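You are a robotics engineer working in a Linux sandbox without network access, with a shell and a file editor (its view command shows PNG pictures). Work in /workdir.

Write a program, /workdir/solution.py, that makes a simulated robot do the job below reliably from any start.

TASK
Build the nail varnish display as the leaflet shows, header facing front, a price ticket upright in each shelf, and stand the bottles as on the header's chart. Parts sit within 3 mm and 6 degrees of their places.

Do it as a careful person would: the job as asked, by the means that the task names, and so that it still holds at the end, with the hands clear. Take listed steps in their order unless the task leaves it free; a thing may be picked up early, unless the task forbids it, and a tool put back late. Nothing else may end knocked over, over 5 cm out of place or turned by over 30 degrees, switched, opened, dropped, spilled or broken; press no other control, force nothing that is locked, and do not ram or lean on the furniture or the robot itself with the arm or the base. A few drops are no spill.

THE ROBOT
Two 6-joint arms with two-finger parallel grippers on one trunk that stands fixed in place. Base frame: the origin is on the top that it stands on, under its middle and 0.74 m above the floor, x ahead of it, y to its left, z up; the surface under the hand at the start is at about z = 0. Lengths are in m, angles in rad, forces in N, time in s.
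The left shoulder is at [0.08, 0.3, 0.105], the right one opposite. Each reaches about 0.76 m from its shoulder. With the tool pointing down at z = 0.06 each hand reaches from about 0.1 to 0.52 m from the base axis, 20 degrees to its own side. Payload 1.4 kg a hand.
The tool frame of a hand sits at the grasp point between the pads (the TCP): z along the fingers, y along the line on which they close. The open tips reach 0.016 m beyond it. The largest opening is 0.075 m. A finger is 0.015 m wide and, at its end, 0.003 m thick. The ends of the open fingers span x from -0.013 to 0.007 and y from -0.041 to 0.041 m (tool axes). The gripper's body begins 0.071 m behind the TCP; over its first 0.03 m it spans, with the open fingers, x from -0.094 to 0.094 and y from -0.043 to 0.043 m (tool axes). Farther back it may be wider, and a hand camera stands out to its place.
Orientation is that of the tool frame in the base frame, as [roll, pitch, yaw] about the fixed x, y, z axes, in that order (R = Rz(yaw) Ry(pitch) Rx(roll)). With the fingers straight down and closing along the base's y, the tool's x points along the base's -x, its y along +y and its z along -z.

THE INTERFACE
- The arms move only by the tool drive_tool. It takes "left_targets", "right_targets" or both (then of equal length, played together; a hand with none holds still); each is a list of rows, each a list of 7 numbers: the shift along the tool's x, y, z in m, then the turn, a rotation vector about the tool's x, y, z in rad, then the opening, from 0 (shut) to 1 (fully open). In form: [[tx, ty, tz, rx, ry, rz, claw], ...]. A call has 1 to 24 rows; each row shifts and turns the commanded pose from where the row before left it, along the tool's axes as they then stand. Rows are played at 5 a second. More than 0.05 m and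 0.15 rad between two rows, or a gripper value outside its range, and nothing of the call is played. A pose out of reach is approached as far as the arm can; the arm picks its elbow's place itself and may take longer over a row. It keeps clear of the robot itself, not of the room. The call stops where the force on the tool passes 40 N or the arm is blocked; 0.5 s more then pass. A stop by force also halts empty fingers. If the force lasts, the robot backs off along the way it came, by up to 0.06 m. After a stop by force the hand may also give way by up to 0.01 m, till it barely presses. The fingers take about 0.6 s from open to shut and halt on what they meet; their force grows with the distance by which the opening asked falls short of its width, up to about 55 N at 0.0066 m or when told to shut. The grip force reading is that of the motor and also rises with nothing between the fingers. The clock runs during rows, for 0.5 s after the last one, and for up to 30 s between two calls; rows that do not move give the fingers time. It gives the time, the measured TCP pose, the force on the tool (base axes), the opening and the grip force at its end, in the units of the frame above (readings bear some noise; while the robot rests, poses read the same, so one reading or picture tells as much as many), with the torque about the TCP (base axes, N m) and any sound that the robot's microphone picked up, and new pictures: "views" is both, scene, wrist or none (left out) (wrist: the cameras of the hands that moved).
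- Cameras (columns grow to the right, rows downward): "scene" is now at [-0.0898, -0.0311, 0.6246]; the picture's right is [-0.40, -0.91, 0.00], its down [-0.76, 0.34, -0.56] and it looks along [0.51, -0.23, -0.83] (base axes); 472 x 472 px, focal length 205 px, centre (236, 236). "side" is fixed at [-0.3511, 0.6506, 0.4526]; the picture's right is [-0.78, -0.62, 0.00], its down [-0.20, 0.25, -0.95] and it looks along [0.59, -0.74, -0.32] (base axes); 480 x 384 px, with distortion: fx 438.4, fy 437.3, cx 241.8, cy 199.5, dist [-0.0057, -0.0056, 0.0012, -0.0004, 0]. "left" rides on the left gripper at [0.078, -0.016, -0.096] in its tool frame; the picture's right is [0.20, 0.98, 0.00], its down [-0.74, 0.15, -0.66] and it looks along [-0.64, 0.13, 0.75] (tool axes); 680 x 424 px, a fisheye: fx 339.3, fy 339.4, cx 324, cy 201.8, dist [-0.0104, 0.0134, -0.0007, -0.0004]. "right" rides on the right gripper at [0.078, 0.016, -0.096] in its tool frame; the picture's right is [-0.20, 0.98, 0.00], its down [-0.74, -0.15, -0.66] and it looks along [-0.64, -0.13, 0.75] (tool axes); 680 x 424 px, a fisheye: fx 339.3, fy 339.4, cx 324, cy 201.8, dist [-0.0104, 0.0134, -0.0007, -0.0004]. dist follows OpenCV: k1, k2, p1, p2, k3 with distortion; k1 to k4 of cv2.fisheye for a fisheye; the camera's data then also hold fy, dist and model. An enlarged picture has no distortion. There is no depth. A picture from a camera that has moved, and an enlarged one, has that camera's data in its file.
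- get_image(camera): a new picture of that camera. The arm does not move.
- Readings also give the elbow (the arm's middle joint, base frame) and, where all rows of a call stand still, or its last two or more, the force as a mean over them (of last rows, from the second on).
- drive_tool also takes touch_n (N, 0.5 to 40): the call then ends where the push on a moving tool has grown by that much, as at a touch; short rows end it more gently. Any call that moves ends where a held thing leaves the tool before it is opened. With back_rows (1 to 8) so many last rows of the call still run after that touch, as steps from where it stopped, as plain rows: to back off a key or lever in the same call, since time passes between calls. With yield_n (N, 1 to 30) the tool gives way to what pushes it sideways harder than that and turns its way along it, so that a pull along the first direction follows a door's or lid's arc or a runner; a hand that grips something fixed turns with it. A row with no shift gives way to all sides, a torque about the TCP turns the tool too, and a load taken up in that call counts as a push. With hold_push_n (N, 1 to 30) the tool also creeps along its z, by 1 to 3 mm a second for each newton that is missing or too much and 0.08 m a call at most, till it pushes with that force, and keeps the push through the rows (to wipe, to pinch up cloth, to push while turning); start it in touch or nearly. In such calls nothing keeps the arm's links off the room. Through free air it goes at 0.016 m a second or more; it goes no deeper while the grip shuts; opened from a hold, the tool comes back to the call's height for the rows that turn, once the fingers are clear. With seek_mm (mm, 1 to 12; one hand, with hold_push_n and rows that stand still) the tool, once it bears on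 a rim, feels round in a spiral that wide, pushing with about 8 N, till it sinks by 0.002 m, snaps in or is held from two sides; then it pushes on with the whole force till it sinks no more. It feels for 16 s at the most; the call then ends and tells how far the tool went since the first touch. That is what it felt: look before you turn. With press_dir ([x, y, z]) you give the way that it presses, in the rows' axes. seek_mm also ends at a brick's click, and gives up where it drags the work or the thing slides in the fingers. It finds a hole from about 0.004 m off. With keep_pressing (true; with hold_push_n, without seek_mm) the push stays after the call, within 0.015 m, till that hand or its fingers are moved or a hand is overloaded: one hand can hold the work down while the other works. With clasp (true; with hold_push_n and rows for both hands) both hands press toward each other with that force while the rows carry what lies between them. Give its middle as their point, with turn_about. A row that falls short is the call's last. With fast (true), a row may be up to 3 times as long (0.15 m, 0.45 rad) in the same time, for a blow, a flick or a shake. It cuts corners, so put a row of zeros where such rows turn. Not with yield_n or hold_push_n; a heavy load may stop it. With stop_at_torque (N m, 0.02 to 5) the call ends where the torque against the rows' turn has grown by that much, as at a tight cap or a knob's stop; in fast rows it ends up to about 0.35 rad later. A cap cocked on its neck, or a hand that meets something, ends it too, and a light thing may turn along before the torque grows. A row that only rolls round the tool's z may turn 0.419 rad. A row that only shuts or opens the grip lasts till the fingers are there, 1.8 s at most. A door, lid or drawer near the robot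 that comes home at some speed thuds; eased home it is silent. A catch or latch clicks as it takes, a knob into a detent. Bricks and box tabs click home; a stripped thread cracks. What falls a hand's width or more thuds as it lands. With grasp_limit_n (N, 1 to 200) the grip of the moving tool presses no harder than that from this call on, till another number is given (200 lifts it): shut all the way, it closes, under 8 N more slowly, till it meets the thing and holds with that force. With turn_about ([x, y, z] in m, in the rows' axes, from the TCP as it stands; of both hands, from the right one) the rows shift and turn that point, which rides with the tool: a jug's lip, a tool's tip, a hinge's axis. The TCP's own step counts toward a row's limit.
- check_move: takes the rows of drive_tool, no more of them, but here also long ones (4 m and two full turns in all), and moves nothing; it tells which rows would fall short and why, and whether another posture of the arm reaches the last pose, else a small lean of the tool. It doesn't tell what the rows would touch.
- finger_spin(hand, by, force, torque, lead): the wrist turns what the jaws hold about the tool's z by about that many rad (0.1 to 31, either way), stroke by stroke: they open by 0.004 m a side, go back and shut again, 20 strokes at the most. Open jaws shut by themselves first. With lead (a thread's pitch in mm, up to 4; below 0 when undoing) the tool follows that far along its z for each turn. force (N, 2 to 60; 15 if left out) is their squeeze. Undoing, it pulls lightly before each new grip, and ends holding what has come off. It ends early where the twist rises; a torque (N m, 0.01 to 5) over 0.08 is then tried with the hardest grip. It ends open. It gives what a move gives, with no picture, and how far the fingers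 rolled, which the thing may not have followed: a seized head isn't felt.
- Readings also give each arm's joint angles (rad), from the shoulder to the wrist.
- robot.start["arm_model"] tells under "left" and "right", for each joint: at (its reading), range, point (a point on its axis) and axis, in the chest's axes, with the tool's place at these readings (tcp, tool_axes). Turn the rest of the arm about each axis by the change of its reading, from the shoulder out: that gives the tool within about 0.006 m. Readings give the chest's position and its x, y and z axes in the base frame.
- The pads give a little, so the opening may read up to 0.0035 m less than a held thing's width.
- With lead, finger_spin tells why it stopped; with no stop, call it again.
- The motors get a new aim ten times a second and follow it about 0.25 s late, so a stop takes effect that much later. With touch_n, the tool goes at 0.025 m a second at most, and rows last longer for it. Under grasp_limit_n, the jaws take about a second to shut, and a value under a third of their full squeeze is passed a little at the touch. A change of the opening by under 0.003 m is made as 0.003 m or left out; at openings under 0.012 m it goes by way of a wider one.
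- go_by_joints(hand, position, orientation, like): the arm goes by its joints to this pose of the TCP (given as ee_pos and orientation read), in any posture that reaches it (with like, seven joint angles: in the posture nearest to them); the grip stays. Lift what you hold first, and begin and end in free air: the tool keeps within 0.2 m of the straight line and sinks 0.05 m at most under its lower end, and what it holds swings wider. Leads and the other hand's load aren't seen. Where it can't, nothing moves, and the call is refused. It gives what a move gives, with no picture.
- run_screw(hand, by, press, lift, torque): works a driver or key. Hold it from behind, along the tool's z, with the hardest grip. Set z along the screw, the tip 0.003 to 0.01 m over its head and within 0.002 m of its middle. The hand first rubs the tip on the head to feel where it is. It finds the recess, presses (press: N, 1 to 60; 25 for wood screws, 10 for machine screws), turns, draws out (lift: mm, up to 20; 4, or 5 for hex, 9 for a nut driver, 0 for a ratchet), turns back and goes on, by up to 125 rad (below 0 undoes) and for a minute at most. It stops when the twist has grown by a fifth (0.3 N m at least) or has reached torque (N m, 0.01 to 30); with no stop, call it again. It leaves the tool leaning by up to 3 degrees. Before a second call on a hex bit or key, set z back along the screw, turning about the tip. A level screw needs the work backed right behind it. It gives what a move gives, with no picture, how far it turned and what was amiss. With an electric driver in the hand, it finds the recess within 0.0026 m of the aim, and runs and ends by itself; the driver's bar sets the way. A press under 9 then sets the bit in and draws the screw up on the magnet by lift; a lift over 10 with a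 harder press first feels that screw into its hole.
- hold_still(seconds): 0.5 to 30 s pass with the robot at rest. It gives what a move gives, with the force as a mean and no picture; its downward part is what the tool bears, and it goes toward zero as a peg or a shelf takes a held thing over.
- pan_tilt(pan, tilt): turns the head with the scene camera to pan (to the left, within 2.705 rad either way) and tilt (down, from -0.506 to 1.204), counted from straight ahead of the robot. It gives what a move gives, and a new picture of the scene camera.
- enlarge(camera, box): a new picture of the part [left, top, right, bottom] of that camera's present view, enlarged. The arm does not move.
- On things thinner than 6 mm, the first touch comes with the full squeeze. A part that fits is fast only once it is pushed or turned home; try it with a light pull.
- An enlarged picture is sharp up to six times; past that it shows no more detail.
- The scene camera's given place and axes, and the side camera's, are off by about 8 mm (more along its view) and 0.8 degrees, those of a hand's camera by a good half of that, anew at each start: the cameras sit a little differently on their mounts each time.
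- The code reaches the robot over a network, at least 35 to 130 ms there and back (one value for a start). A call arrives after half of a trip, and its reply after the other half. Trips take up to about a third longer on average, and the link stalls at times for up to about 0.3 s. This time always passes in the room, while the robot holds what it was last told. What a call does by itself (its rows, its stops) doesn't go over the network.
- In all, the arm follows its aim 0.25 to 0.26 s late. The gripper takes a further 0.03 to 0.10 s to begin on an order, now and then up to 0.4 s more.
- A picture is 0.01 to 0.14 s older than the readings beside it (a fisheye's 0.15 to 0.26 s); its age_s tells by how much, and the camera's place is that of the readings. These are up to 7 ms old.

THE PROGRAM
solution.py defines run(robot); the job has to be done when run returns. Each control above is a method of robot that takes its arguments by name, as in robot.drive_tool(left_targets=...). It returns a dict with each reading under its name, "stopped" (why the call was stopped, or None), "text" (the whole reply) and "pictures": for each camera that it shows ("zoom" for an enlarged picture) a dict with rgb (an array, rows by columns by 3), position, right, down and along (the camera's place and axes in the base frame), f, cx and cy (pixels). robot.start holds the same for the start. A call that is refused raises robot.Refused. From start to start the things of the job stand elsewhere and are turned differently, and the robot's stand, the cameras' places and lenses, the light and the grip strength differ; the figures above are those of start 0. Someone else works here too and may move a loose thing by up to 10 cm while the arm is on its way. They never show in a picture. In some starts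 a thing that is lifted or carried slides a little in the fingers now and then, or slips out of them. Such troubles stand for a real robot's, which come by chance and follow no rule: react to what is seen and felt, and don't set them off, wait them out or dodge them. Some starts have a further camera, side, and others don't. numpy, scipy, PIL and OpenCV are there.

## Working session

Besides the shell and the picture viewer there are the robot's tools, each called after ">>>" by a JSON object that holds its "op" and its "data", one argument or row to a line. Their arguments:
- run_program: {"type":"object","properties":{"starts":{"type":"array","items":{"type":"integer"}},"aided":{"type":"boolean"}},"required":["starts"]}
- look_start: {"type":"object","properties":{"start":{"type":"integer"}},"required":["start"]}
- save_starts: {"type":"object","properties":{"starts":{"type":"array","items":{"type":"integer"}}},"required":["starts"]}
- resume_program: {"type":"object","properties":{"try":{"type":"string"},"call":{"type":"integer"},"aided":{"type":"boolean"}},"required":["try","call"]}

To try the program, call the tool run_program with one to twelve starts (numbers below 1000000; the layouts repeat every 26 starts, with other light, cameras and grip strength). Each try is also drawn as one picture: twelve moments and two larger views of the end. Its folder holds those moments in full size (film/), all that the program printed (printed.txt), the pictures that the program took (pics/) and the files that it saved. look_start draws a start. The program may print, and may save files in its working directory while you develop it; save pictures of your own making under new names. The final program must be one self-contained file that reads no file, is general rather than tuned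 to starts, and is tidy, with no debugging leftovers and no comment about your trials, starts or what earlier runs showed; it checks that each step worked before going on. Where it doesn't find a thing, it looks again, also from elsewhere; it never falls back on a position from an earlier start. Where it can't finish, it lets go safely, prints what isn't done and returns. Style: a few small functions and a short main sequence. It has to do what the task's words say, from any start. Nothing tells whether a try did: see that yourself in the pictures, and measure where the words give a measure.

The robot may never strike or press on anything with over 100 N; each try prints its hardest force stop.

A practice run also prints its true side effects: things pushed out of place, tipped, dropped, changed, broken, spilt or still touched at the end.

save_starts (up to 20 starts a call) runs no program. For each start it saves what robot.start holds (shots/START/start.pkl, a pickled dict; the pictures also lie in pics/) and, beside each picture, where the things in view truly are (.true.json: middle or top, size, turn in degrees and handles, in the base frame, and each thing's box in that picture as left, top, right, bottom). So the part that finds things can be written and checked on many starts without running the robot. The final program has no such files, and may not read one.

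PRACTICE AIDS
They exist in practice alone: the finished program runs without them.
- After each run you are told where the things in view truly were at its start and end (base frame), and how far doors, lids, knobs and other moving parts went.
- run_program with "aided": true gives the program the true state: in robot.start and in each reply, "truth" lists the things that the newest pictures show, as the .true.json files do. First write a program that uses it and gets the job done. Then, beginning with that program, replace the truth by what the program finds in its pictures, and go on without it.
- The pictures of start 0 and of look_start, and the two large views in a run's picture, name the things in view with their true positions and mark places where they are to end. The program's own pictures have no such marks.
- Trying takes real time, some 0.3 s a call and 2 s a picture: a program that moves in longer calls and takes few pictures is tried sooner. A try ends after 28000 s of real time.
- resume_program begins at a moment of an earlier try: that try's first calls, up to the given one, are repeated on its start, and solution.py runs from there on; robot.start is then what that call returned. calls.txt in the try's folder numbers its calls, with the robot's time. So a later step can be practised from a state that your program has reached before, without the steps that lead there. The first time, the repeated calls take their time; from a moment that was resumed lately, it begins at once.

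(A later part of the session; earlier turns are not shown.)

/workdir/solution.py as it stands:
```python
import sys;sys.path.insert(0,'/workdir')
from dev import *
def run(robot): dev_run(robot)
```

```bash
cd /workdir && cat src/5_*.py
```

```text
# ---------------------------------------------------------------- what the robot knows

TABLE = (0, .75, -.95, .65)  # the stretch of x and y that is surveyed
MAST = boxes_of([(-45, 45, -45, 45, 0, 30), (-200, 25, -35, 35, 0, 700)])
ROBOT_FOOT = boxes_of([(0, 60, -430, 430, 0, 30), (0, 100, 175, 425, 0, 5), (0, 100, -425, -175, 0, 5)])
GOOD_FIT, LOST_FIT = .45, .3


class Thing:
    """A part, with the holder that it came in and, once it is built in, the number of its seat."""

    def __init__(self, kind, pose, eye):
        self.kind, self.pose, self.seat, self.colours, self.weights = kind, pose, None, [], []
        self.racked, self.surveyed, self.first_seen_from, self.sure, self.vagueness = True, None, eye, False, np.inf

    @property
    def boxes(self):
        return placed(SHAPES[self.kind].boxes, self.pose)

    @property
    def holder(self):
        return placed(SHAPES[self.kind].holder, self.levelled) if self.racked else NO_BOXES

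    @property
    def levelled(self):
        return frame([*self.pose[:2, 3], rest_height(self.kind)], Z * yaw_of(self.pose))

    def sighted(self, view, pose):
        """Takes a pose that is news, or seen from nearer and steeper. A find is sure once it is seen from a second side."""
        sight = view.eye - pose[:3, 3]
        self.sure |= unit(sight) @ unit(self.first_seen_from - pose[:3, 3]) < np.cos(15 * DEG)
        vagueness = max(.3, sight @ sight / max(sight[2], MM))
        if vagueness < 1.2 * self.vagueness or distance(pose, self.pose) > 8 * MM * vagueness / .5 or self.seat is not None:
            self.pose, self.vagueness = pose, vagueness

    def note_colours(self, view, boxes):
        """Notes a bottle's colour, or those of the header's chart, apart from how brightly they are lit."""
        if self.kind in ('bottle', 'header'):
            points = apply(facing(view, self.kind, self.pose), VARNISH if self.kind == 'bottle' else CHART)
            seen, rgb = view.sees(points, boxes), view.colours(view.pixels(points))
            shades = rgb / (rgb.max(1, keepdims=True) + 30)
            if self.kind == 'bottle' and seen.mean() > .6:
                self.colours.append(np.median(shades[seen], 0))
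            elif self.kind == 'header' and seen.all() and unit(points[4] - view.eye) @ self.pose[:3, 1] > .3:
                self.colours.append(shades)
            self.weights += [distance(self.pose, view.pose) ** -2] * (len(self.colours) - len(self.weights))


def boxes_of_all(things):
    return np.vstack([NO_BOXES] + [thing.boxes for thing in things])


def camera_pose(picture):
    axes = np.c_[picture['right'], picture['down'], picture['along']]
    return frame(picture['position'], Rotation.from_matrix(axes).as_rotvec())


def lens_matrix(picture):
    return np.array([[picture['f'], 0, picture['cx'] - .5], [0, picture['f'], picture['cy'] - .5], [0, 0, 1]])


def table_mosaic(robot, balls):
    """Enlarged pieces of the scene camera's picture, joined into a view straight down with 1 mm to a pixel."""
    whole = robot.get_image(camera='scene')['pictures']['scene']
    eye, side = np.array(whole['position']), whole['rgb'].shape[1] // 4
    pose, lens = frame(eye, np.pi * unit(X - Y)), dict(f=eye[2] / MM, cx=(TABLE[3] - eye[1]) / MM, cy=800 - eye[0] / MM)
    wide = View(whole['rgb'], camera_pose(whole), lens_matrix(whole), balls)
    table = grid(np.arange(.05, TABLE[1], .02), np.arange(*TABLE[2:], .02), [0])
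    corners = np.unique(wide.pixels(table[wide.shows(table)]) // side, axis=0).astype(int) * side
    pieces = [robot.enlarge(camera='scene', box=[x, y, x + side, y + side])['pictures']['zoom'] for x, y in corners.tolist()]
    mosaic = None
    for piece in [whole] + pieces:
        warp = lens_matrix(piece) @ camera_pose(piece)[:3, :3].T @ pose[:3, :3] @ inv(lens_matrix(lens))
        image = np.dstack([piece['rgb'], np.ones(piece['rgb'].shape[:2])]).astype(np.float32)
        image = cv2.warpPerspective(image, warp, (1600, 900), flags=cv2.INTER_LINEAR | cv2.WARP_INVERSE_MAP)
        image, covered = image[..., :3], image[..., 3] > .999
        if mosaic is None:
            mosaic = image
        elif covered.any():
            mosaic[covered] = image[covered] * mosaic[covered].mean() / image[covered].mean()
    return View(mosaic, pose, lens_matrix(lens), balls)


class Room:
    """Everything that is no part of the job, as tall as it could be from how it covers the bare table in the mosaic."""
    CELL, CORNER = 10 * MM, np.array([-.3, TABLE[2], 0])

    def __init__(self, view):
        self.view, self.fields = view, {}
        self.floor = grid(np.arange(*TABLE[:2], 5 * MM), np.arange(*TABLE[2:], 5 * MM), [0]).reshape(150, -1, 3)
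        hue, saturation, value = cv2.split(cv2.cvtColor(view.colours(view.pixels(self.floor)), cv2.COLOR_RGB2HSV))
        tints = np.dstack([np.cos(hue * DEG), np.sin(hue * DEG)]) * saturation[..., None]
        middle = (self.floor[..., 0] < .5) & (abs(self.floor[..., 1]) < .4)
        usual = np.median(tints[middle], 0)
        bare = np.linalg.norm(tints - usual, axis=-1) < .35 * np.linalg.norm(usual)
        self.bare = ndimage.median_filter(bare & (value > .35 * np.median(value[middle])), 3)
        self.armed = behind_balls(view.eye, self.floor.reshape(-1, 3), view.balls, 25 * MM).reshape(bare.shape)

    def places(self, reach, boxes):
        """Points of the table, 3 mm apart, that are within reach of where it is bare or hidden by the boxes."""
        near = ndimage.distance_transform_edt(~self.free_floor(boxes)) * 5 * MM <= reach
        points = grid(np.arange(.02, TABLE[1], 3 * MM), np.arange(*TABLE[2:], 3 * MM), [0])
        return points[self.on_floor(near, points)]

    def hiding_places(self, boxes):
        """Points of the table where the mosaic shows something else, and where nothing known stands."""
        points = self.places(.03, boxes)[::23]
        return points[~self.on_floor(self.bare, points) & (box_distance(points, boxes) > 15 * MM)]

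    def free_floor(self, boxes):
        hidden = self.armed | behind_boxes(self.view.eye, self.floor.reshape(-1, 3), boxes, 14 * MM).reshape(self.bare.shape)
        return self.bare[tuple(ndimage.distance_transform_edt(hidden, return_distances=False, return_indices=True))]

    def on_floor(self, mask, points):
        cells = np.round((points[..., :2] - self.floor[0, 0, :2]) / (5 * MM)).astype(int) + 1
        return np.pad(mask, 1)[np.clip(cells[..., 0], 1, len(mask) + 1), np.clip(cells[..., 1], 0, mask.shape[1] + 1)]

    def rebuild(self, boxes, arms):
        """For each arm, a field of distances to the room, the mast and the other arm where that is parked."""
        cells = self.CORNER + self.CELL * grid(range(115), range(160), range(60)).reshape(115, 160, 60, 3)
        eye, ahead = self.view.eye, np.clip(cells, [.04, -1, 0], [1, 1, .5])
        covered = ~self.on_floor(self.free_floor(boxes), eye + (ahead - eye) * eye[2] / (eye[2] - ahead[..., 2:]))
        filled = np.logical_and.accumulate(covered, 2)
        filled[..., 15:] = ndimage.grey_opening(filled[..., 15:], (4, 4, 1))  # what is thin is not taken to be tall
        for level in range(60):  # the leaflets at the back lean away
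            filled[80:, :, level] &= np.roll(filled[..., level], round(level * np.tan(20 * DEG)), 0)[80:]
        filled |= box_distance(cells, MAST) == 0
        for arm, other in (arms, arms[::-1]):
            taken = filled.copy()
            for centre, radius in zip(*other.balls(PARKED, WIDEST)):
                i, j, k = (slice(max(0, n - 6), n + 7) for n in np.round((centre - self.CORNER) / self.CELL).astype(int))
                taken[i, j, k] |= np.linalg.norm(cells[i, j, k] - centre, axis=-1) < radius + self.CELL
            self.fields[arm.name] = (ndimage.distance_transform_edt(~taken) - .5).astype(np.float32) * self.CELL

    def clearance(self, arm, points):
        cells = np.moveaxis((points - self.CORNER) / self.CELL, -1, 0)
        return ndimage.map_coordinates(self.fields[arm.name], cells, order=1, mode='nearest')


class World:
    """The things, the room and the arms, with a Kalman filter over the arms' errors and the place of the display's base."""

    def __init__(self, robot):
        self.robot, self.things, self.holders, self.room, self.site = robot, [], ROBOT_FOOT[1:], None, None
        self.errors, self.covariance, self.scene_error, self.setbacks = np.zeros(54), np.zeros((54, 54)), np.eye(4), 0
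        self.arms = [Arm(robot, name, self.errors[24 * k:24 * k + 24]) for k, name in enumerate(('left', 'right'))]
        own = block_diag(spread((7,) * 3, (.5,) * 3), spread((4,) * 3, (1,) * 3), np.eye(6) * (2.2 * DEG) ** 2)
        self.covariance[:42, :42] = block_diag(own, np.zeros((6, 6)), own)
        stands = np.r_[0:6, 24:30]
        shared = np.vstack([np.block([[np.eye(3), -np.cross(arm.shoulder[:3, 3], np.eye(3)).T], [np.zeros((3, 3)), np.eye(3)]])
                            for arm in self.arms])
        self.covariance[np.ix_(stands, stands)] += shared @ spread((10, 10, 3), (1.4, 1.4, 1)) @ shared.T

    def of(self, kind):
        return [thing for thing in self.things if thing.kind == kind]

    def loose(self, kind):
        return [thing for thing in self.of(kind) if thing.seat is None]

    def seated(self, kind, number):
        return next((thing for thing in self.of(kind) if thing.seat == number), None)

    def seat(self, kind, number):
        return self.base.pose @ SEATS[kind][number]

    def holding(self, thing):
        return any(arm.load is thing for arm in self.arms)

    def movable(self, *without):
        """The things that can be put aside."""
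        return [thing for thing in self.loose('bottle') + self.loose('shelf') if thing not in without]

    def missing(self):
        return [kind for kind, count in COUNTS.items() if len(self.of(kind)) < count]

    @property
    def ready_arms(self):
        return [arm for arm in self.arms if arm.calibrated]

    @property
    def base(self):
        return self.of('base')[0]

    def boxes(self, *without):
        return np.vstack([self.holders, *(thing.holder for thing in self.things),
                          boxes_of_all(thing for thing in self.things if thing not in without)])

    def robot_balls(self):
        return np.vstack([np.column_stack(arm.balls(arm.joints, arm.gap)) for arm in self.arms])

    def survey(self):
        """Finds the things and the room with the scene camera, while the arms are parked."""
        view = table_mosaic(self.robot, self.robot_balls())
        view.pose = view.pose @ self.scene_error
        self.room = Room(view)
        if self.of('base'):
            self.find_display(view)
        fits = self.observe(view, [thing for thing in self.things if thing.kind != 'base' and not self.holding(thing)])
        self.discover(view)
        for thing in self.things:
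            thing.surveyed = thing.pose if thing not in fits else fits[thing].pose if fits[thing].quality > GOOD_FIT else None
        self.map_room()

    def find_display(self, view):
        """Follows the base, with all that is built on it, if it has been shifted."""
        boxes = self.boxes(self.base, *(thing for thing in self.things if thing.seat is not None))
        near, *far = (track(view, 'base', self.base.pose, spread((size, size, 2), (.3, .3, size / 3)), boxes) for size in (4, 20, 50, 50))
        far = max(far, key=lambda fit: fit.quality)
        if far.quality > max(near.quality + .1, LOST_FIT):
            self.shift_display(far.pose)

    def shift_display(self, pose):
        self.move_base(frame([*pose[:2, 3], 0], Z * yaw_of(pose)))
        self.forget(48, spread((8, 8, 0), (0, 0, 3)))

    def align_scene(self):
        """Corrects the scene camera's pose so that it agrees with the hands' cameras on where the things are."""
        def misses(error):
            view.pose = given @ twist(error)
            return np.r_[(view.pixels(points) - pixels).ravel() / 4, error / np.repeat([10 * MM, DEG], 3)]

        view, given = self.room.view, self.room.view.pose
        pairs = [[apply(pose, SHAPES[thing.kind].balls[[0, -1], :3]) for pose in (thing.pose, thing.surveyed)]
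                 for thing in self.things if thing.surveyed is not None]
        points, pixels = np.vstack([pair[0] for pair in pairs]), view.pixels(np.vstack([pair[1] for pair in pairs]))
        error = twist(least_squares(misses, np.zeros(6), loss='soft_l1').x)
        view.pose, self.scene_error = given @ error, self.scene_error @ error
        self.room = Room(view)

    def map_room(self):
        self.room.rebuild(np.vstack([self.boxes(), ROBOT_FOOT[:1]]), self.arms)

    def look(self, arm, things=None):
        """Takes a picture with a hand's camera and learns from it, of these things or of all; gives the view and the fits."""
        picture = self.robot.enlarge(camera=arm.name, box=[112, 0, 536, 424])['pictures']['zoom']
        given = camera_pose(picture)
        self.forget(24 * self.arms.index(arm) + 18, np.eye(6) * (.12 * DEG) ** 2)
        view = View(picture['rgb'], arm.true_camera(given), lens_matrix(picture), self.robot_balls())
        fits = {}
        if self.of('base') and arm.load is not self.base:
            fits[self.base] = self.calibrate(arm, given, view)
            view.pose, view.balls = arm.true_camera(given), self.robot_balls()
        if arm.load:
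            fits[arm.load] = self.follow_load(arm, view)
        if arm.calibrated:
            fits.update(self.observe(view, [thing for thing in (self.things if things is None else things) if thing not in fits]))
            if things is None:
                self.discover(view)
        return view, fits

    def follow_load(self, arm, view):
        """Finds how the load lies in the fingers, where it may have slid."""
        guess, boxes = arm.tool @ arm.hold, self.boxes(arm.load)
        for slide in (spread((3, 1, 3), (1, 3, 1)), spread((7, 1.5, 7), (2, 12, 2))):
            fit = track(view, arm.load.kind, guess, restated(slide, inv(arm.hold)), boxes)
            if fit.quality > GOOD_FIT:
                arm.load.pose, arm.hold = fit.pose, inv(arm.tool) @ fit.pose
                break
        return fit

    def forget(self, first, covariance):
        """Starts six of the filter's numbers afresh."""
        part = slice(first, first + 6)
        self.errors[part] = self.covariance[part] = self.covariance[:, part] = 0
        self.covariance[part, part] = covariance

    def calibrate(self, arm, given, view):
        """Corrects the arm's errors and the base's place from where the base appears in the view."""
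        def miss(errors):
            self.errors[:] = errors
            return offset(self.base.pose @ twist(errors[48:]), arm.true_camera(given) @ seen)

        seen, errors = inv(view.pose) @ self.base.pose, self.errors.copy()
        slopes = np.array([miss(errors + step) for step in 1e-5 * np.eye(len(errors))]).T / 1e-5
        self.errors[:] = errors
        self.covariance[48:, 48:] += spread((.2, .2, 0), (0, 0, .1))
        expected = slopes @ self.covariance @ slopes.T
        fit = track(view, 'base', self.base.pose, expected + spread((3, 3, 1), (.3, .3, 1)), self.boxes(self.base))
        if fit.quality < GOOD_FIT or fit.seen < .1:
            return fit
        seen, self.base.sure = inv(view.pose) @ fit.pose, True
        if miss(errors) @ np.linalg.solve(expected + fit.covariance, miss(errors)) > 30:
            self.covariance[48:, 48:] += spread((5, 5, 0), (0, 0, 2))
        gain = self.covariance @ slopes.T @ inv(slopes @ self.covariance @ slopes.T + fit.covariance)
        for _ in range(3):
            now = self.errors.copy()
            self.errors[:] = errors - gain @ (miss(now) - slopes @ (now - errors))
        self.covariance -= gain @ slopes @ self.covariance
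        self.covariance = (self.covariance + self.covariance.T) / 2
        self.move_base(self.base.pose @ twist(self.errors[48:]))
        self.errors[48:] = 0
        return fit

    def move_base(self, pose):
        change = pose @ inv(self.base.pose)
        for thing in self.things:
            if thing.kind == 'base' or thing.seat is not None:
                thing.pose = change @ thing.pose

    def observe(self, view, things):
        """Fits those of the things that should be in view; a loose one that is plainly not there is forgotten."""
        fits = {}
        for thing in things:
            if thing.seat is None:
                perched = abs(thing.pose[2, 3] - rest_height(thing.kind)) > 12 * MM
                guess, covariance = thing.pose if perched else thing.levelled, resting_spread(thing.kind)
            else:
                guess, covariance = self.seat(thing.kind, thing.seat), spread((2, 2, 2), (1.2, 1.2, 1))
            fit = fits[thing] = track(view, thing.kind, guess, covariance, self.boxes(thing))
            if fit.quality > GOOD_FIT and fit.seen > (.15 if thing.sure else .5):
                thing.sighted(view, fit.pose)
                thing.note_colours(view, self.boxes(thing))
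            elif fit.quality < LOST_FIT and fit.seen > .5 and thing.seat is None:
                self.remove(thing)
        return fits

    def discover(self, view):
        """Searches the view for the things that are not yet known."""
        for kind in sorted(self.missing(), key=('base', 'header', 'side', 'ticket', 'bottle', 'shelf').index):
            places = self.room.places({'base': .1, 'bottle': .02}.get(kind, .04), self.boxes())
            for fit in detect(view, kind, self.boxes(), places[view.shows(places)]):
                thing = Thing(kind, fit.pose, view.eye)
                apart = box_distance(apply(fit.pose, SHAPES[kind].balls[:, :3]), boxes_of_all(self.things)) > SHAPES[kind].balls[:, 3]
                if fit.quality > GOOD_FIT and fit.seen > .5 and apart.all() and kind in self.missing():
                    thing.sighted(view, thing.levelled)
                    thing.note_colours(view, self.boxes())
                    self.things.append(thing)

    def remove(self, thing):
        self.things = [other for other in self.things if other is not thing]

    def bottle_seats(self):
        """Matches the loose bottles' colours to the chart's dots for the seats that are still empty."""
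        bottles, seats = self.loose('bottle'), [n for n in range(COUNTS['bottle']) if not self.seated('bottle', n)]
        chart, *colours = (np.average(thing.colours, 0, thing.weights) for thing in self.of('header') + bottles)
        rows, columns = linear_sum_assignment(((chart[seats, None] - colours) ** 2).sum(-1))
        return {seats[row]: bottles[column] for row, column in zip(rows, columns)}
```

```bash
cd /workdir && cat src/6_*.py
```

```text
# ---------------------------------------------------------------- paths

LEVERS = np.array([.4, .4, .3, .2, .15, .1])  # about how far each joint moves the hand, in m per rad


def clearance(world, arm, joints, gap, boxes, laden=False):
    """The least free space round the arm for each set of joints."""
    centres, radii = arm.balls(joints, gap, laden)
    inner, outer = centres[..., :INNER_BALLS - 5, :], centres[..., INNER_BALLS:, :]
    apart = (outer ** 2).sum(-1)[..., None] + (inner ** 2).sum(-1)[..., None, :] - 2 * outer @ np.swapaxes(inner, -1, -2)
    own = ((np.sqrt(np.maximum(apart, 0)) - radii[:INNER_BALLS - 5]).min(-1) - radii[INNER_BALLS:]).min(-1) - 5 * MM
    centres, radii = centres[..., STAND_BALLS:, :], radii[STAND_BALLS:]
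    free = np.minimum(world.room.clearance(arm, centres), centres[..., 2])
    low = centres[..., 2] - radii < (boxes[:, 2] + (abs(boxes[:, 12:]) * boxes[:, 3:6]).sum(1)).max(initial=0) + 50 * MM
    free[low] = np.minimum(free[low], box_distance(centres[low], boxes))
    return np.minimum((free - radii).min(-1), 8 * own)


def between(a, b, step):
    return np.linspace(a, b, int(np.linalg.norm((b - a) * LEVERS) / step) + 2)


def route(world, arm, goal):
    """Corners of a way through joint space that keeps its distance from everything, as far as its ends allow."""
    def room(joints):
        return clearance(world, arm, joints, max(arm.gap, arm.opening), boxes, True)

    def passable(joints):
        away = np.linalg.norm((joints[:, None] - ends) * LEVERS, axis=-1)
        needed = np.minimum(margin, (room(ends) - 2 * MM + away * margin / .12).min(1))
        return (room(joints) > needed) & (arm.leeway(joints) > min(0, arm.leeway(ends).min() - DEG))

    boxes, ends = world.boxes(arm.load), np.array([arm.aimed, goal])
    tools = arm.tool_at(ends)
    exits = np.vstack([arm.solve(move(tools, way)) for move in (raised, backed) for way in (.02, .05, .1)]
                      + [ends - np.array([0, 1, 0, 0, 0, 0]) * lift * DEG for lift in (5, 12, 25, 40)])
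    for margin, count in zip(np.array([25, 22, 14, 8]) * MM * (1 if arm.calibrated else 2.5), (0, 150, 300, 400)):
        along = ends[0] + np.clip(RANDOM.uniform(-.5, 1.5, (count, 1)), 0, 1) * (ends[1] - ends[0])
        nodes = np.vstack([exits, along + RANDOM.normal([0, -.7, 0, 0, 0, 0], 1, (count, 6)) * RANDOM.uniform(.03, .6, (count, 1))])
        nodes = np.vstack([ends, nodes[passable(nodes)]])
        costs, cleared = np.linalg.norm((nodes[:, None] - nodes) * LEVERS, axis=-1) + .02, set()
        for _ in range(120):
            before, chain = dijkstra(costs, indices=1, return_predecessors=True)[1], [0]
            if before[0] < 0:
                break
            while chain[-1] != 1:
                chain.append(before[chain[-1]])
            for a, b in zip(chain, chain[1:]):
                if (a, b) not in cleared and not passable(between(nodes[a], nodes[b], .6 * margin)).all():
                    costs[a, b] = costs[b, a] = 0
                    break
                cleared.add((a, b))
            else:
                return nodes[chain]
    raise Trouble(f'no free way for the {arm.name} arm')


def travel(world, arm, goal):
    """Takes the arm to these joints: briskly in the open, slowly and without friction where it is tight."""
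    for other in world.arms:
        if other is not arm and goal is not PARKED and abs(other.aimed - PARKED).max() > 12 * DEG:
            travel(world, other, PARKED)
    corners = route(world, arm, goal)
    path = np.vstack([between(a, b, 4 * MM)[:-1] for a, b in zip(corners, corners[1:])] + [goal])
    room = clearance(world, arm, path, max(arm.gap, arm.opening), world.boxes(arm.load), True)
    room = ndimage.minimum_filter1d(room, 9)
    tools = arm.tool_at(path)
    steps = abs(np.array([offset(a, b) for a, b in zip(tools, tools[1:])]))
    pace = np.clip(room[1:] / (50 * MM), .12, 1) * (.5 if arm.load and arm.load.kind == 'base' else 1)
    rows = np.maximum(np.linalg.norm(steps[:, :3], axis=1) / .04, np.linalg.norm(steps[:, 3:], axis=1) / .125) / pace
    rows = np.r_[0, np.cumsum(np.maximum(rows, abs(np.diff(path, axis=0)).max(1) / .15))]
    picks = np.interp(np.linspace(0, rows[-1], int(rows[-1]) + 2)[1:], rows, np.arange(len(path)))
    arm.glide(np.array([np.interp(picks, np.arange(len(path)), joint) for joint in path.T]).T,
              1. * (room[picks.astype(int)] < 18 * MM))


def viewpoints(world, arm, points, reach, subject=None):
    """Joints from which the hand's camera looks at the points from about that far, and how good each view is."""
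    count, boxes = 4000, world.boxes(arm.load)
    tools = pointing(np.zeros(3), *(RANDOM.uniform(*limits, count) * DEG for limits in ((-150, 150), (-20, 70), (-45, 45))))
    sight = RANDOM.normal([-.47, 0, .88], [.05, .12, 0], (count, 3)) * reach * RANDOM.uniform(.85, 1.25, (count, 1))
    tools[:, :3, 3] = points.mean(0) - (tools[:, :3, :3] @ (LENS + sight)[..., None])[..., 0]
    steep = unit((tools @ np.r_[LENS, 1])[:, :3] - points.mean(0))[:, 2]
    joints = arm.solve(tools)
    chosen = np.flatnonzero((arm.leeway(joints) > 8 * DEG) & (steep > .42) & (tools[:, 2, 3] > .1))[:400]
    chosen = chosen[clearance(world, arm, joints[chosen], arm.gap, boxes, True) > (30 if arm.calibrated else 65) * MM][:80]
    boxes = world.boxes(arm.load, subject)
    hidden = np.array([behind_boxes(apply(tool, LENS), points, boxes, 0).mean() for tool in tools[chosen]])
    return joints[chosen], .3 * steep[chosen] - hidden - .3 * np.linalg.norm((joints[chosen] - arm.joints) * LEVERS, axis=1)


# ---------------------------------------------------------------- grasps

CLEARING = 10  # the cost of putting a thing aside; a comfortable move costs about 1
EASY_SITE = 25
HARDEST_STEPS = [('header', 0), ('ticket', 0), ('side', 0), ('side', 1), ('bottle', 0), ('bottle', 2), ('ticket', 2), ('shelf', 2),
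                 ('shelf', 0), ('bottle', 6), ('bottle', 8)]


def pinches(pads, headings, tilts, width, slack, cost=0):
    """Rows of pad point, heading, tilt, the part's width there, the fingers' opening and a cost."""
    return [(*np.multiply(pad, MM), heading * DEG, tilt * DEG, width * MM, (width + 2 * slack) * MM, cost)
            for pad in pads for heading in headings for tilt in tilts]


class Grasps:
    """The ways to hold a kind of part, and the turns that it may take at either end of a move.

    The part's seat is depth deep and is approached from shy in front of it; the hand comes and goes over the length back.
    """

    def __init__(self, kind, rows, depth, back, shy=0, leans=(0,), yaws=(0,)):
        rows, shape = np.array(rows), SHAPES[kind]
        tools = backed(pointing(rows[:, :3], rows[:, 3], rows[:, 4]), 8 * MM)
        hand = np.vstack([hand_balls(1), hand_balls(-1)])
        fits = ((box_distance(apply(tools, hand[:, :3]), shape.boxes) > hand[:, 3] + 2 * MM).all(1)
                & (box_distance(apply(backed(tools, back * MM), FINGER_BALLS[:, :3]), shape.boxes) > FINGER_BALLS[:, 3] + 4 * MM).all(1))
        middle = np.average(shape.boxes[:, :2], 0, shape.boxes[:, 3:6].prod(1))
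        costs = rows[:, 7] + np.linalg.norm(rows[:, :2] - middle, axis=1) / .08 + .3 * rows[:, 4] ** 2
        self.tools, self.widths, self.openings, self.costs = tools[fits], rows[fits, 5], rows[fits, 6], costs[fits]
        leans, yaws = grid(leans, yaws).T[..., None] * DEG
        self.turns, self.turn_costs = frame(turn=Z * yaws) @ frame(turn=X * leans), (leans / (6 * DEG)) ** 2
        self.depth, self.hover, self.back, self.shy = depth * MM, (depth + 12) * MM, back * MM, shy * MM


GRASPS = {
    'base': Grasps('base', pinches(grid((-70, 70), (-20, 0, 20), [20]), (90, -90), (0, 15, 30), 14.4, 10), 25, 35),
    'side': Grasps('side', pinches([(0, -5, 36), (0, 22, 56), (0, 45, 64)], (90, -90), range(-20, 70, 10), 5, 10), 18, 45),
    'shelf': Grasps('shelf', pinches(grid((-40, -20, 0, 20, 40), [0], [12]), (0, 180), (-10, 0, 10), 43, 7)
                    + pinches(grid((-40, -20, 0, 20, 40), [0], [15]), (0, 180), (-25, 20, 30, 40), 43, 7, .1)
                    + pinches([(0, 6, 19)], (90, -90), (15, 25, 35, 42), 58, 7, 2), 11, 28, 8),
    'header': Grasps('header', pinches(grid((-68, -45, -22, 0, 22, 45, 68), [0], (55, 75, 95, 115)), (0, 180),
                                       range(-30, 110, 15), 3, 10), 28, 48, 0, (-3, 0, 3)),
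    'ticket': Grasps('ticket', pinches(grid((-10, 0, 10), [0], [26]), (0, 180), range(-30, 60, 15), 2, 7)
                     + pinches([(0, 0, 26)], (90, -90), (0, 15, 30, 42), 50, 6, 3), 10, 28, 3,
                     (-9, -4, 0, 4, 9), (0, 180)),
    'bottle': Grasps('bottle', pinches([(0, 0, 52)], [0], (0, 15, 25, 35, 42, 48), 14.4, 8), 10, 32, yaws=range(0, 360, 15))}


def stations(arm, kind, tools):
    """Joints at a grasp, before it, and lifted from it."""
    grasps = GRASPS[kind]
    return arm.solve(np.stack([tools, backed(tools, grasps.back), raised(tools, grasps.hover)]))


def options(world, arm, kind, pose, fixed, movable=NO_BOXES, wanted=True):
    """For each grasp of a part at this pose, its lowest cost and the turn of the part for that."""
    grasps = GRASPS[kind]
    joints = stations(arm, kind, (pose @ grasps.turns)[:, None] @ grasps.tools)
    leeway = arm.leeway(joints).min(0)
    able = (leeway > 2 * DEG) & wanted
    costs, gaps = np.full(able.shape, np.inf), np.broadcast_to(grasps.openings, able.shape)[able]
    if able.any():
        room = clearance(world, arm, joints[:, able], gaps, fixed).min(0)
        spare = clearance(world, arm, joints[:, able], gaps, movable).min(0) if len(movable) else room
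        tight = np.where(spare > np.minimum(room, 3 * MM) - 1e-6, 3 * MM / np.maximum(np.minimum(room, spare), MM), CLEARING)
        costs[able] = np.where(room > 1.5 * MM, tight + 3 * DEG / leeway[able], np.inf)
    costs += grasps.turn_costs + grasps.costs / 2
    return costs.min(0), grasps.turns[costs.argmin(0)]


def covered(kind, pose, things, margin):
    """Those of the things that a part at this pose would come too close to."""
    balls = SHAPES[kind].balls
    return [thing for thing in things if (box_distance(apply(pose, balls[:, :3]), thing.boxes) < balls[:, 3] + margin).any()]


class Move:
    """One arm's way to take a thing from a start to a target with one grasp; the cost is infinite where there is none."""

    def __init__(self, world, arm, thing, start, target):
        self.arm, self.thing, self.start, self.target, self.seat = arm, thing, start, target, None
        movable = world.movable(thing)
        boxes = world.boxes(thing, *movable), boxes_of_all(movable)
        placing, ends = options(world, arm, thing.kind, target, *boxes)
        picking, starts = options(world, arm, thing.kind, start, *boxes, placing < np.inf)
        variety = RANDOM.uniform(0, .4 * min(world.setbacks, 5), len(picking))
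        best, grasps = np.argmin(picking + placing + variety), GRASPS[thing.kind]
        self.cost = picking[best] + placing[best] + variety[best] + .5 * (abs(arm.aimed - PARKED).max() < 12 * DEG)
        self.grasp, self.opening, self.width = grasps.tools[best], grasps.openings[best], grasps.widths[best]
        self.first_turn, self.last_turn = starts[best], ends[best]

    def blockers(self, world):
        """The things to put aside first."""
        kind, movable = self.thing.kind, world.movable(self.thing)
        ends = np.array([self.start @ self.first_turn, self.target @ self.last_turn]) @ self.grasp
        centres, radii = self.arm.balls(stations(self.arm, kind, ends), self.opening)
        return (covered(kind, self.target, movable, 10 * MM)
                + [thing for thing in movable if (box_distance(centres, thing.boxes) < radii + 1.5 * MM).any()])


def best_move(world, things, target, start=None):
    moves = [Move(world, arm, thing, thing.pose if start is None else start, target) for arm in world.ready_arms for thing in things]
    return min(moves, key=lambda move: move.cost)


def free_spots(world, kind, boxes, margin, count):
    """Random poses on the table that keep this far from the boxes and from the room."""
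    poses = frame(RANDOM.uniform((.12, -.45, 0), (.5, .45, 0), (count, 3)), Z * RANDOM.uniform(-np.pi, np.pi, (count, 1)))
    balls = SHAPES[kind].balls[::len(SHAPES[kind].balls) // 60 + 1]
    centres = apply(poses, balls[:, :3])
    room = np.min([box_distance(centres, boxes)] + [world.room.clearance(arm, centres) for arm in world.arms], 0)
    return poses[(room - balls[:, 3]).min(1) > margin]


def relay(world, thing, target):
    """The best move to a free spot of the table from which the thing can go on to the target."""
    boxes, found = np.vstack([world.boxes(thing), placed(SHAPES['base'].boxes, world.site)]), []
    for spot in np.vstack([free_spots(world, thing.kind, boxes, margin * MM, 500)[:100] for margin in (35, 18)]):
        if distance(spot, thing.pose) > .06 or abs(offset(spot, thing.pose)[5]) > .5 and thing.kind != 'bottle':
            move = best_move(world, [thing], spot)
            if move.cost < np.inf:
                found.append((move.cost + min(best_move(world, [thing], target, spot).cost, 3 * CLEARING), move))
        if sum(cost < CLEARING for cost, _ in found) > 5:
            break
    if not found:
        raise Trouble(f'no way to move the {thing.kind}')
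    return min(found, key=lambda pair: pair[0])[1]


def next_move(world, things, target, seat=None):
    """The move of one of the things to the target, or else a move that prepares it."""
    move = best_move(world, things, target)
    move.seat, kind = seat, things[0].kind
    if move.cost == np.inf and things[0] not in world.movable():
        raise Trouble(f'the {kind} cannot be brought to its place')
    if move.cost == np.inf:
        move = relay(world, things[RANDOM.integers(len(things))], target)
    for _ in range(3):
        blockers = move.blockers(world)
        if blockers:
            move = relay(world, blockers[0], world.site @ SEATS[blockers[0].kind][1])
    return move


def site_cost(world, site, picking, limit):
    """How awkward the job would be with the base at this site; the counting ends at the limit."""
    total = 0
    for kind, number in HARDEST_STEPS:
        before = STEPS[:STEPS.index((kind, number))]
        gone = [thing for other in {'base', kind, *dict(before)} for thing in world.of(other)]
        built = [placed(SHAPES[other].boxes, site @ SEATS[other][n]) for other, n in before]
        fixed = np.vstack([world.boxes(*gone, *world.movable()), placed(SHAPES['base'].boxes, site), *built])
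        placing = np.hstack([options(world, arm, kind, site @ SEATS[kind][number], fixed)[0] for arm in world.ready_arms])
        relayed = placing.min() + 2 if kind in ('shelf', 'bottle') else np.inf
        total += np.minimum((picking[kind] + placing).min(1), min(relayed + picking[kind].min(), 5 * CLEARING)).mean()
        if total > limit:
            break
    return total


def choose_site(world):
    """Where to build: where the base stands, unless the arms can work much better elsewhere."""
    base, movable = world.base, world.movable()
    picking = {kind: np.array([np.hstack([options(world, arm, kind, thing.pose, world.boxes(thing, *movable))[0]
                                          for arm in world.ready_arms]) for thing in world.loose(kind)]) for kind in SEATS}
    best, lowest = base.pose, site_cost(world, base.pose, picking, np.inf)
    for site in free_spots(world, 'base', world.boxes(base, *movable), 25 * MM, 3000)[:400] if lowest > EASY_SITE else []:
        cost = CLEARING / 2 + 1.5 * len(covered('base', site, movable, 10 * MM))
        cost += site_cost(world, site, picking, lowest - cost)
        if cost < lowest and cost + min(best_move(world, [base], site).cost, np.inf) % CLEARING < lowest:
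            best, lowest = site, cost
    return best
```

```bash
cd /workdir && cat src/7_*.py src/8_*.py; cat dev.py; cat build.py
```

```text
# ---------------------------------------------------------------- handling

HOSTS = {'shelf': 'side', 'header': 'side', 'ticket': 'shelf', 'bottle': 'shelf'}
SPIRAL = np.array([(t * np.cos(19 * t) * 3.5 * MM, t * np.sin(19 * t) * 3.5 * MM, 0, 0, 0, t * np.sin(13 * t) * DEG)
                   for t in np.linspace(.1, 1, 36)])


def pick(world, move):
    """Looks at the thing from just before the grasp, takes it and lifts it clear of its holder."""
    arm, thing, grasps = move.arm, move.thing, GRASPS[move.thing.kind]
    arm.grip(move.opening)
    travel(world, arm, arm.solve(backed(move.start @ move.first_turn @ move.grasp, grasps.back)))
    neighbours = [other for other in world.movable(thing) if distance(other.pose, thing.pose) < .1]
    if world.look(arm, [thing] + neighbours)[1][thing].quality < GOOD_FIT or distance(thing.pose, move.start) > 15 * MM:
        thing.sure = False
        raise Trouble(f'the {thing.kind} is not where it was')
    goal = thing.pose @ move.first_turn @ move.grasp
    arm.settle(backed(goal, .85 * grasps.back), 2.5 * MM)
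    arm.glide([*arm.line(arm.tool, goal, 4 * MM), *[arm.solve(goal)] * 2])
    if distance(arm.tool, goal) < 5 * MM:
        arm.grip(0, 8 if thing.kind == 'ticket' and move.width > 10 * MM else 200)
    if abs(arm.gap - move.width + MM) > 4 * MM:
        release(arm, move)
        raise Trouble(f'the fingers missed the {thing.kind}')
    world.holders, thing.racked, thing.seat = np.vstack([world.holders, thing.holder]), False, None
    arm.load, arm.hold = thing, inv(move.grasp)
    arm.glide(arm.line(arm.tool, raised(goal, grasps.hover), 4 * MM))
    if thing is world.base:
        arm.settle(raised(goal, grasps.hover), 4 * MM)
    sight(world, move)


def sight(world, move):
    """Looks at the load and at the parts that form its seat; gives where the load has to go."""
    arm, thing = move.arm, move.thing
    hosts = [host for host in world.of(HOSTS.get(thing.kind)) if host.seat is not None and move.seat is not None
             and (host.kind == 'side' or abs(SEATS['shelf'][host.seat][1, 3] - SEATS[thing.kind][move.seat][1, 3]) < 20 * MM)]
    fits = world.look(arm, hosts)[1]
    if fits[thing].quality < LOST_FIT and (arm.gap < move.width - 4 * MM or move.width < 6 * MM):
        lose(world, arm)
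    if move.seat is None:
        return move.target
    seat = world.seat(thing.kind, move.seat)
    if thing is not world.base and fits[world.base].quality < LOST_FIT and fits[world.base].seen > .2:
        world.base.sure = False
        raise Trouble('the display is not where it was')
    shifts = [offset(seat, host.pose @ inv(SEATS[host.kind][host.seat]) @ SEATS[thing.kind][move.seat])
              for host in hosts if fits[host].quality > GOOD_FIT and fits[host].seen > .15]
    return seat @ twist(np.mean(shifts or [np.zeros(6)], 0) * [1, 1, 1, 0, 0, 1])


def lose(world, arm):
    thing, arm.load = arm.load, None
    world.remove(thing)
    raise Trouble(f'the {thing.kind} has left the fingers')


def lower(arm, target, reach, depth):
    """Feels the load down to the target with a light push, circling where it meets a rim; tells whether it got there."""
    def height():
        return offset(target, arm.tool @ inv(reach))[2]

    level = depth + 3 * MM
    path = [*arm.line(arm.tool, raised(target, level) @ reach, 2.5 * MM), *[arm.solve(raised(target, level) @ reach)] * 2]
    for _ in range(8):
        aim, enough = raised(target, max(level - 9 * MM, -4 * MM)), max(level - 5.5 * MM, 2 * MM)
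        arm.glide([*path, *arm.line(raised(target, level) @ reach, aim @ reach, 1.5 * MM), arm.solve(aim @ reach)])
        for turns in np.split(SPIRAL, 2):
            if height() > enough:
                arm.glide(arm.solve(aim @ twist(turns) @ reach))
        level, path = height(), []
        if level > enough or level < 2 * MM:
            break
    return level < 4 * MM


def astray(thing, target):
    """How far, at the most, the foot of a thing is from where it would be at the target."""
    balls = SHAPES[thing.kind].balls
    foot = balls[balls[:, 2] < balls[:, 2].min() + MM, :3]
    return np.linalg.norm(apply(thing.pose, foot) - apply(target, foot), axis=1).max()


def place(world, move):
    """Brings the load to its target, lets go once it is seen to be in, and checks that it stays so."""
    arm, thing, grasps = move.arm, move.thing, GRASPS[move.thing.kind]

    def hover():
        return target @ frame((0, -grasps.shy, grasps.hover)) @ move.last_turn @ inv(arm.hold)

    target = move.target
    travel(world, arm, arm.solve(hover()))
    for _ in range(5):
        target = sight(world, move)
        if arm.leeway(arm.solve(hover())) < 0:
            raise Trouble(f'the {thing.kind} has slid too far in the fingers')
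        arm.settle(hover(), 1.2 * MM if move.seat is not None or len(SHAPES[thing.kind].holder) else 3 * MM)
        target = sight(world, move)
        if lower(arm, target, move.last_turn @ inv(arm.hold), grasps.depth):
            target = sight(world, move)
            if astray(thing, target @ move.last_turn) < 5 * MM or thing.kind in ('base', 'shelf', 'bottle') and move.seat is None:
                break
        arm.glide([*arm.line(arm.tool, raised(target, grasps.depth + 4 * MM) @ move.last_turn @ inv(arm.hold), 3 * MM), arm.solve(hover())])
    else:
        raise Trouble(f'the {thing.kind} does not go in')
    if thing is world.base:
        joints, arm.bias = arm.aimed, np.zeros(6)
        arm.glide([joints] * 4)
        world.shift_display(thing.pose)
    release(arm, move)
    thing.seat, thing.vagueness = move.seat, np.inf
    world.look(arm, [thing])


def release(arm, move):
    arm.load = None
    arm.grip(move.opening)
    arm.glide(arm.line(arm.tool, backed(arm.tool, GRASPS[move.thing.kind].back), 5 * MM))


def carry(world, move):
    """Makes a move. A thing that will not go to its target is put back where it came from."""
    for attempt in range(5):
        try:
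            if move.arm.load is None:
                pick(world, move)
            return place(world, move)
        except Trouble:
            if move.arm.load is None:
                raise
            sight(world, move)
            if attempt == 1:
                move.target, move.last_turn, move.seat = move.start, move.first_turn, None
    raise Trouble(f'the {move.thing.kind} cannot be put down')


# ---------------------------------------------------------------- the job

def fold(arm):
    """Lifts an arm from where it starts and folds it away."""
    start = arm.aimed
    lifted = start + np.array([0, -15, 10, 5, 0, 0]) * DEG
    corners = [start, lifted, np.r_[start[0], PARKED[1:]], PARKED]
    arm.glide(np.vstack([between(a, b, 22 * MM)[1:] for a, b in zip(corners, corners[1:])]), 0)


def calibrate(world, arm):
    """Has an arm look at the base from many sides. An arm that gets too few good views is not used."""
    visited, target, good = [PARKED], apply(world.base.pose, grid((-.06, .06), (-.06, .06), [.03])), 0
    for reach in (.33, .33, .3, .25, .25, .3, .22, .22, .36, .4, .44, .48, .5):
        joints, scores = viewpoints(world, arm, target, reach)
        if len(joints) and good < 8:
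            visited.append(joints[np.argmax(scores + .5 * np.linalg.norm(joints[:, None] - visited, axis=-1).min(1))])
            try:
                travel(world, arm, visited[-1])
            except Trouble:
                continue
            good += world.look(arm)[1][world.base].quality > GOOD_FIT
            arm.calibrated = good > 3


def inspect(world, points, subject=None):
    """Looks at the points with the hand that gets the best view of them, if any does."""
    views = [(score - .6 * reach, arm, joints) for arm in world.arms if arm.calibrated for reach in (.22, .3, .42)
             for joints, score in zip(*viewpoints(world, arm, points, reach, subject))]
    if views:
        _, arm, joints = max(views, key=lambda view: view[0])
        travel(world, arm, joints)
        return world.look(arm)[0]


def search(world, unsearched):
    """Looks at the likeliest of the places that the scene camera left open; gives those that remain."""
    fellows = boxes_of_all(thing for thing in world.things if thing.kind in world.missing() and thing.seat is None)
    promise = 1 / (.03 + box_distance(unsearched, fellows if len(fellows) else world.boxes()))
    near = np.linalg.norm(unsearched[:, None] - unsearched, axis=-1) < .07
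    patch = near[np.argmax(np.sqrt(near.sum(1)) * promise)]
    view = inspect(world, unsearched[patch] + Z * .01)
    seen = patch & view.sees(unsearched + Z * .01, world.boxes()) if view else patch
    return unsearched[~(seen if seen.sum() > 3 else patch)]


def take_stock(world):
    """Looks round until every part is known, and has been seen from two sides."""
    unsearched = world.room.hiding_places(world.boxes())
    for _ in range(40):
        doubtful = [thing for thing in world.things if not thing.sure and thing is not world.base
                    or thing.kind in ('bottle', 'header') and not thing.colours]
        if doubtful:
            inspect(world, apply(doubtful[0].pose, SHAPES[doubtful[0].kind].balls[:, :3]), doubtful[0])
            if not doubtful[0].sure:
                world.remove(doubtful[0])
        elif not world.missing():
            world.align_scene()
            return world.map_room()
        elif len(unsearched):
            unsearched = search(world, unsearched)
    raise Trouble('not found: ' + ', '.join(world.missing()))


def park(world):
    for arm in world.arms:
        if abs(arm.aimed - PARKED).max() > 3 * DEG:
            travel(world, arm, PARKED)


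def refresh(world):
    """Looks the table over anew if anything has gone from where it was."""
    if world.missing() or not all(thing.sure for thing in world.things):
        park(world)
        world.survey()
        world.base.sure = True
        take_stock(world)


def persist(world, step, *details):
    """Repeats a step until it tells that there is nothing left to do, and bears a few setbacks."""
    world.setbacks = 0
    for _ in range(16):
        try:
            refresh(world)
            if step(world, *details):
                return
        except Trouble:
            world.setbacks += 1
            if world.setbacks > 6 or any(arm.load for arm in world.arms):
                raise
    raise Trouble('no headway')


def set_up_base(world):
    if distance(world.base.pose, world.site) < 20 * MM and abs(offset(world.base.pose, world.site)[5]) < 8 * DEG:
        return True
    carry(world, next_move(world, [world.base], world.site))


def fill_seat(world, kind, number):
    if world.seated(kind, number):
        return True
    world.site = world.base.pose
    things = [world.bottle_seats()[number]] if kind == 'bottle' else world.loose(kind)
    carry(world, next_move(world, things, world.seat(kind, number), number))


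def get_ready(world):
    for arm in world.arms:
        fold(arm)
    world.survey()
    for arm in world.arms[::-1]:
        calibrate(world, arm)
        world.map_room()
    take_stock(world)
    world.site = choose_site(world)


def run(robot):
    world = World(robot)
    try:
        get_ready(world)
        persist(world, set_up_base)
        for kind, number in STEPS:
            persist(world, fill_seat, kind, number)
        park(world)
    except Trouble as trouble:
        print('Not done:', trouble)
"""dev hooks: log.txt, overlays in looks/, checkpoints"""
from dbg import *
T0=time.time();S=dict(calls=0,t=0,n=0,truth=None)
def log(*a): print('%4.0f %4.0f c%d'%(time.time()-T0,S['t'],S['calls']),*a,file=open('log.txt','a'))
class Rob:
    def __init__(s,r): s.r=r;s.start=r.start;s.Refused=r.Refused
    def __getattr__(s,n):
        def f(**k):
            S['calls']+=1;d=getattr(s.r,n)(**k);S['t']=d.get('time_s',S['t'])
            if d.get('truth'): S['truth']=d['truth']
            if d.get('stopped'): log('STOPPED',d['stopped'])
            for l in d['text'].splitlines():
                if 'sound' in l.lower() or 'heard' in l.lower(): log('TEXT',l)
            S['last']=d
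            return d
        return f
def overlay(w,view,fits,name):
    im=bgr(view)
    for t,f in fits.items():
        if f.seen>0:
            draw(view,t.kind,f.pose,im,w.boxes(t),(0,255,0) if f.quality>GOOD_FIT else (0,0,255))
    os.makedirs('looks',exist_ok=True);cv2.imwrite('looks/'+name+'.jpg',im)
_look=World.look
def look(w,arm,*a,**k):
    before=list(w.things);pre=dict(things=[(t.kind,t.pose,t.seat) for t in w.things],hold=arm.hold,tool=arm.tool)
    view,fits=_look(w,arm,*a,**k);S['n']+=1;name='%03d'%S['n']
    overlay(w,view,fits,name)
    pickle.dump(dict(rgb=cv2.imencode('.png',S['last']['pictures']['zoom']['rgb'])[1],pose=view.pose,focal=view.focal,centre=view.centre,balls=view.balls,pre=pre,fits=[(t.kind,f.pose,f.quality,t.seat,t is arm.load) for t,f in fits.items()],boxes=[w.boxes(t) for t in fits],truth=S['truth'],tool=arm.tool),open('looks/'+name+'.pkl','wb'))
    log('look',name,arm.name,' '.join('%s%s:%.2f/%.2f'%(t.kind[:2],'*' if t is arm.load else '' if t.seat is None else t.seat,f.quality,f.seen) for t,f in fits.items() if f.seen>.05 and (len(fits)<6 or f.quality<GOOD_FIT and f.seen>.3 or t.kind=='base')),'LOST '+' '.join(t.kind for t in before if t not in w.things) if len(w.things)<len(before) else '')
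    return view,fits
World.look=look
_survey=World.survey
def survey(w):
    _survey(w);v=w.room.view;im=bgr(v)
    for t in w.things: draw(v,t.kind,t.pose,im,w.boxes(t))
    S['n']+=1;os.makedirs('looks',exist_ok=True);cv2.imwrite('looks/%03ds.jpg'%S['n'],im);log('survey missing',w.missing())
World.survey=survey
def compare(w,truth):
    out=[]
    for t in truth:
        k=kind_of(t['name']);P=true_pose(t);c=w.of(k)
        if c:
            b=min(c,key=lambda x:distance(x.pose,P));d=(b.pose[:3,3]-P[:3,3])/MM;out.append('%s(%.0f,%.0f)'%(k[:2],d[0],d[1]))
    log('err',' '.join(out))
core.print=lambda *a: log('PRINT',*a)
def hook(name,after=None,before=None,owner=core):
    f=getattr(owner,name)
    def g(*a,**k):
        t=time.time()
        if before: before(*a,**k)
        try: r=f(*a,**k)
        except Trouble as e:
            if not getattr(e,'said',0): e.said=1;log('TROUBLE in',name,e)
            raise
        if time.time()-t>15 and name in('route','next_move','choose_site'): log(name,'took %.0f'%(time.time()-t))
        if after: after(r,*a,**k)
        return r
    setattr(owner,name,g)
    if owner is core: globals()[name]=g
for n in ('route','pick','sight','refresh','carry'): hook(n)
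def say_move(m,w,*a): log('MOVE',m.thing.kind,m.seat,m.arm.name,'%.1f'%m.cost,pp(m.start),'->',pp(m.target),'pad(%.0f %.0f %.0f) w%.0f tilt %.0f'%(*(m.grasp@[0,0,.008,1])[:3]/MM,m.width/MM,np.arccos(-m.grasp[2,2])/DEG*np.sign(m.grasp[2,0]*-1)))
hook('next_move',say_move)
hook('lower',lambda r,arm,t,reach,d: log('  lower',r,'calls',S['calls']-S['c0'],fmt(offset(t,arm.tool@inv(reach)))),lambda *a: S.update(c0=S['calls']))
hook('place',lambda r,w,m: log('  placed',fmt(offset((w.seat(m.thing.kind,m.seat) if m.seat is not None else m.target)@m.last_turn,m.thing.pose))),lambda w,m: log('  gap %.1f hold'%(m.arm.gap/MM),fmt(offset(np.eye(4),m.grasp@m.arm.hold))))
hook('choose_site',lambda r,w: log('SITE',pp(r)))
hook('take_stock',lambda r,w: (compare(w,S['truth0']),log('scene error',fmt(offset(np.eye(4),w.scene_error)))))
hook('settle',lambda r,a,goal,*x: log('  settle',S['calls']-S['c1'],fmt(offset(goal,a.tool))) if distance(goal,a.tool)>2.5*MM else 0,lambda *a: S.update(c1=S['calls']),Arm)
def checkpoint(w): save_world(w,'w%d.pkl'%S['calls']);log('CHECKPOINT')
hook('persist',None,lambda w,step,*d: checkpoint(w) if step is not core.fill_seat or not w.seated(*d) else 0)
def begin(robot):
    r=Rob(robot);S['truth0']=robot.start.get('truth',[])
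    if 'arm_model' in robot.start and robot.start['time_s']<.1: return World(r),True
    name=open('/workdir/resume.txt').read().strip();S['calls']=int(name.split('/w')[-1][:-4]);return load_world('/workdir/'+name,r),False
def dev_run(robot):
    import traceback
    w,fresh=begin(robot);S['w']=w
    if not fresh: core.get_ready=lambda w: setattr(w,'site',w.site if w.site is not None else w.base.pose)
    try: exec(compile(SRC,'run','exec'),vars(core),dict(world=w,robot=w.robot))
    except Exception: log('CRASH',traceback.format_exc()[-1500:])
    checkpoint(w)
import inspect as _i,textwrap
SRC=textwrap.dedent(''.join(l for l in _i.getsourcelines(core.run)[0][1:] if 'World(' not in l))
import glob,sys
src=''.join(open(f).read() for f in sorted(glob.glob('/workdir/src/*.py'))).rstrip()+'\n'
open('/workdir/core.py','w').write(src)
if len(sys.argv)>1: open('/workdir/solution.py','w').write(src)
```

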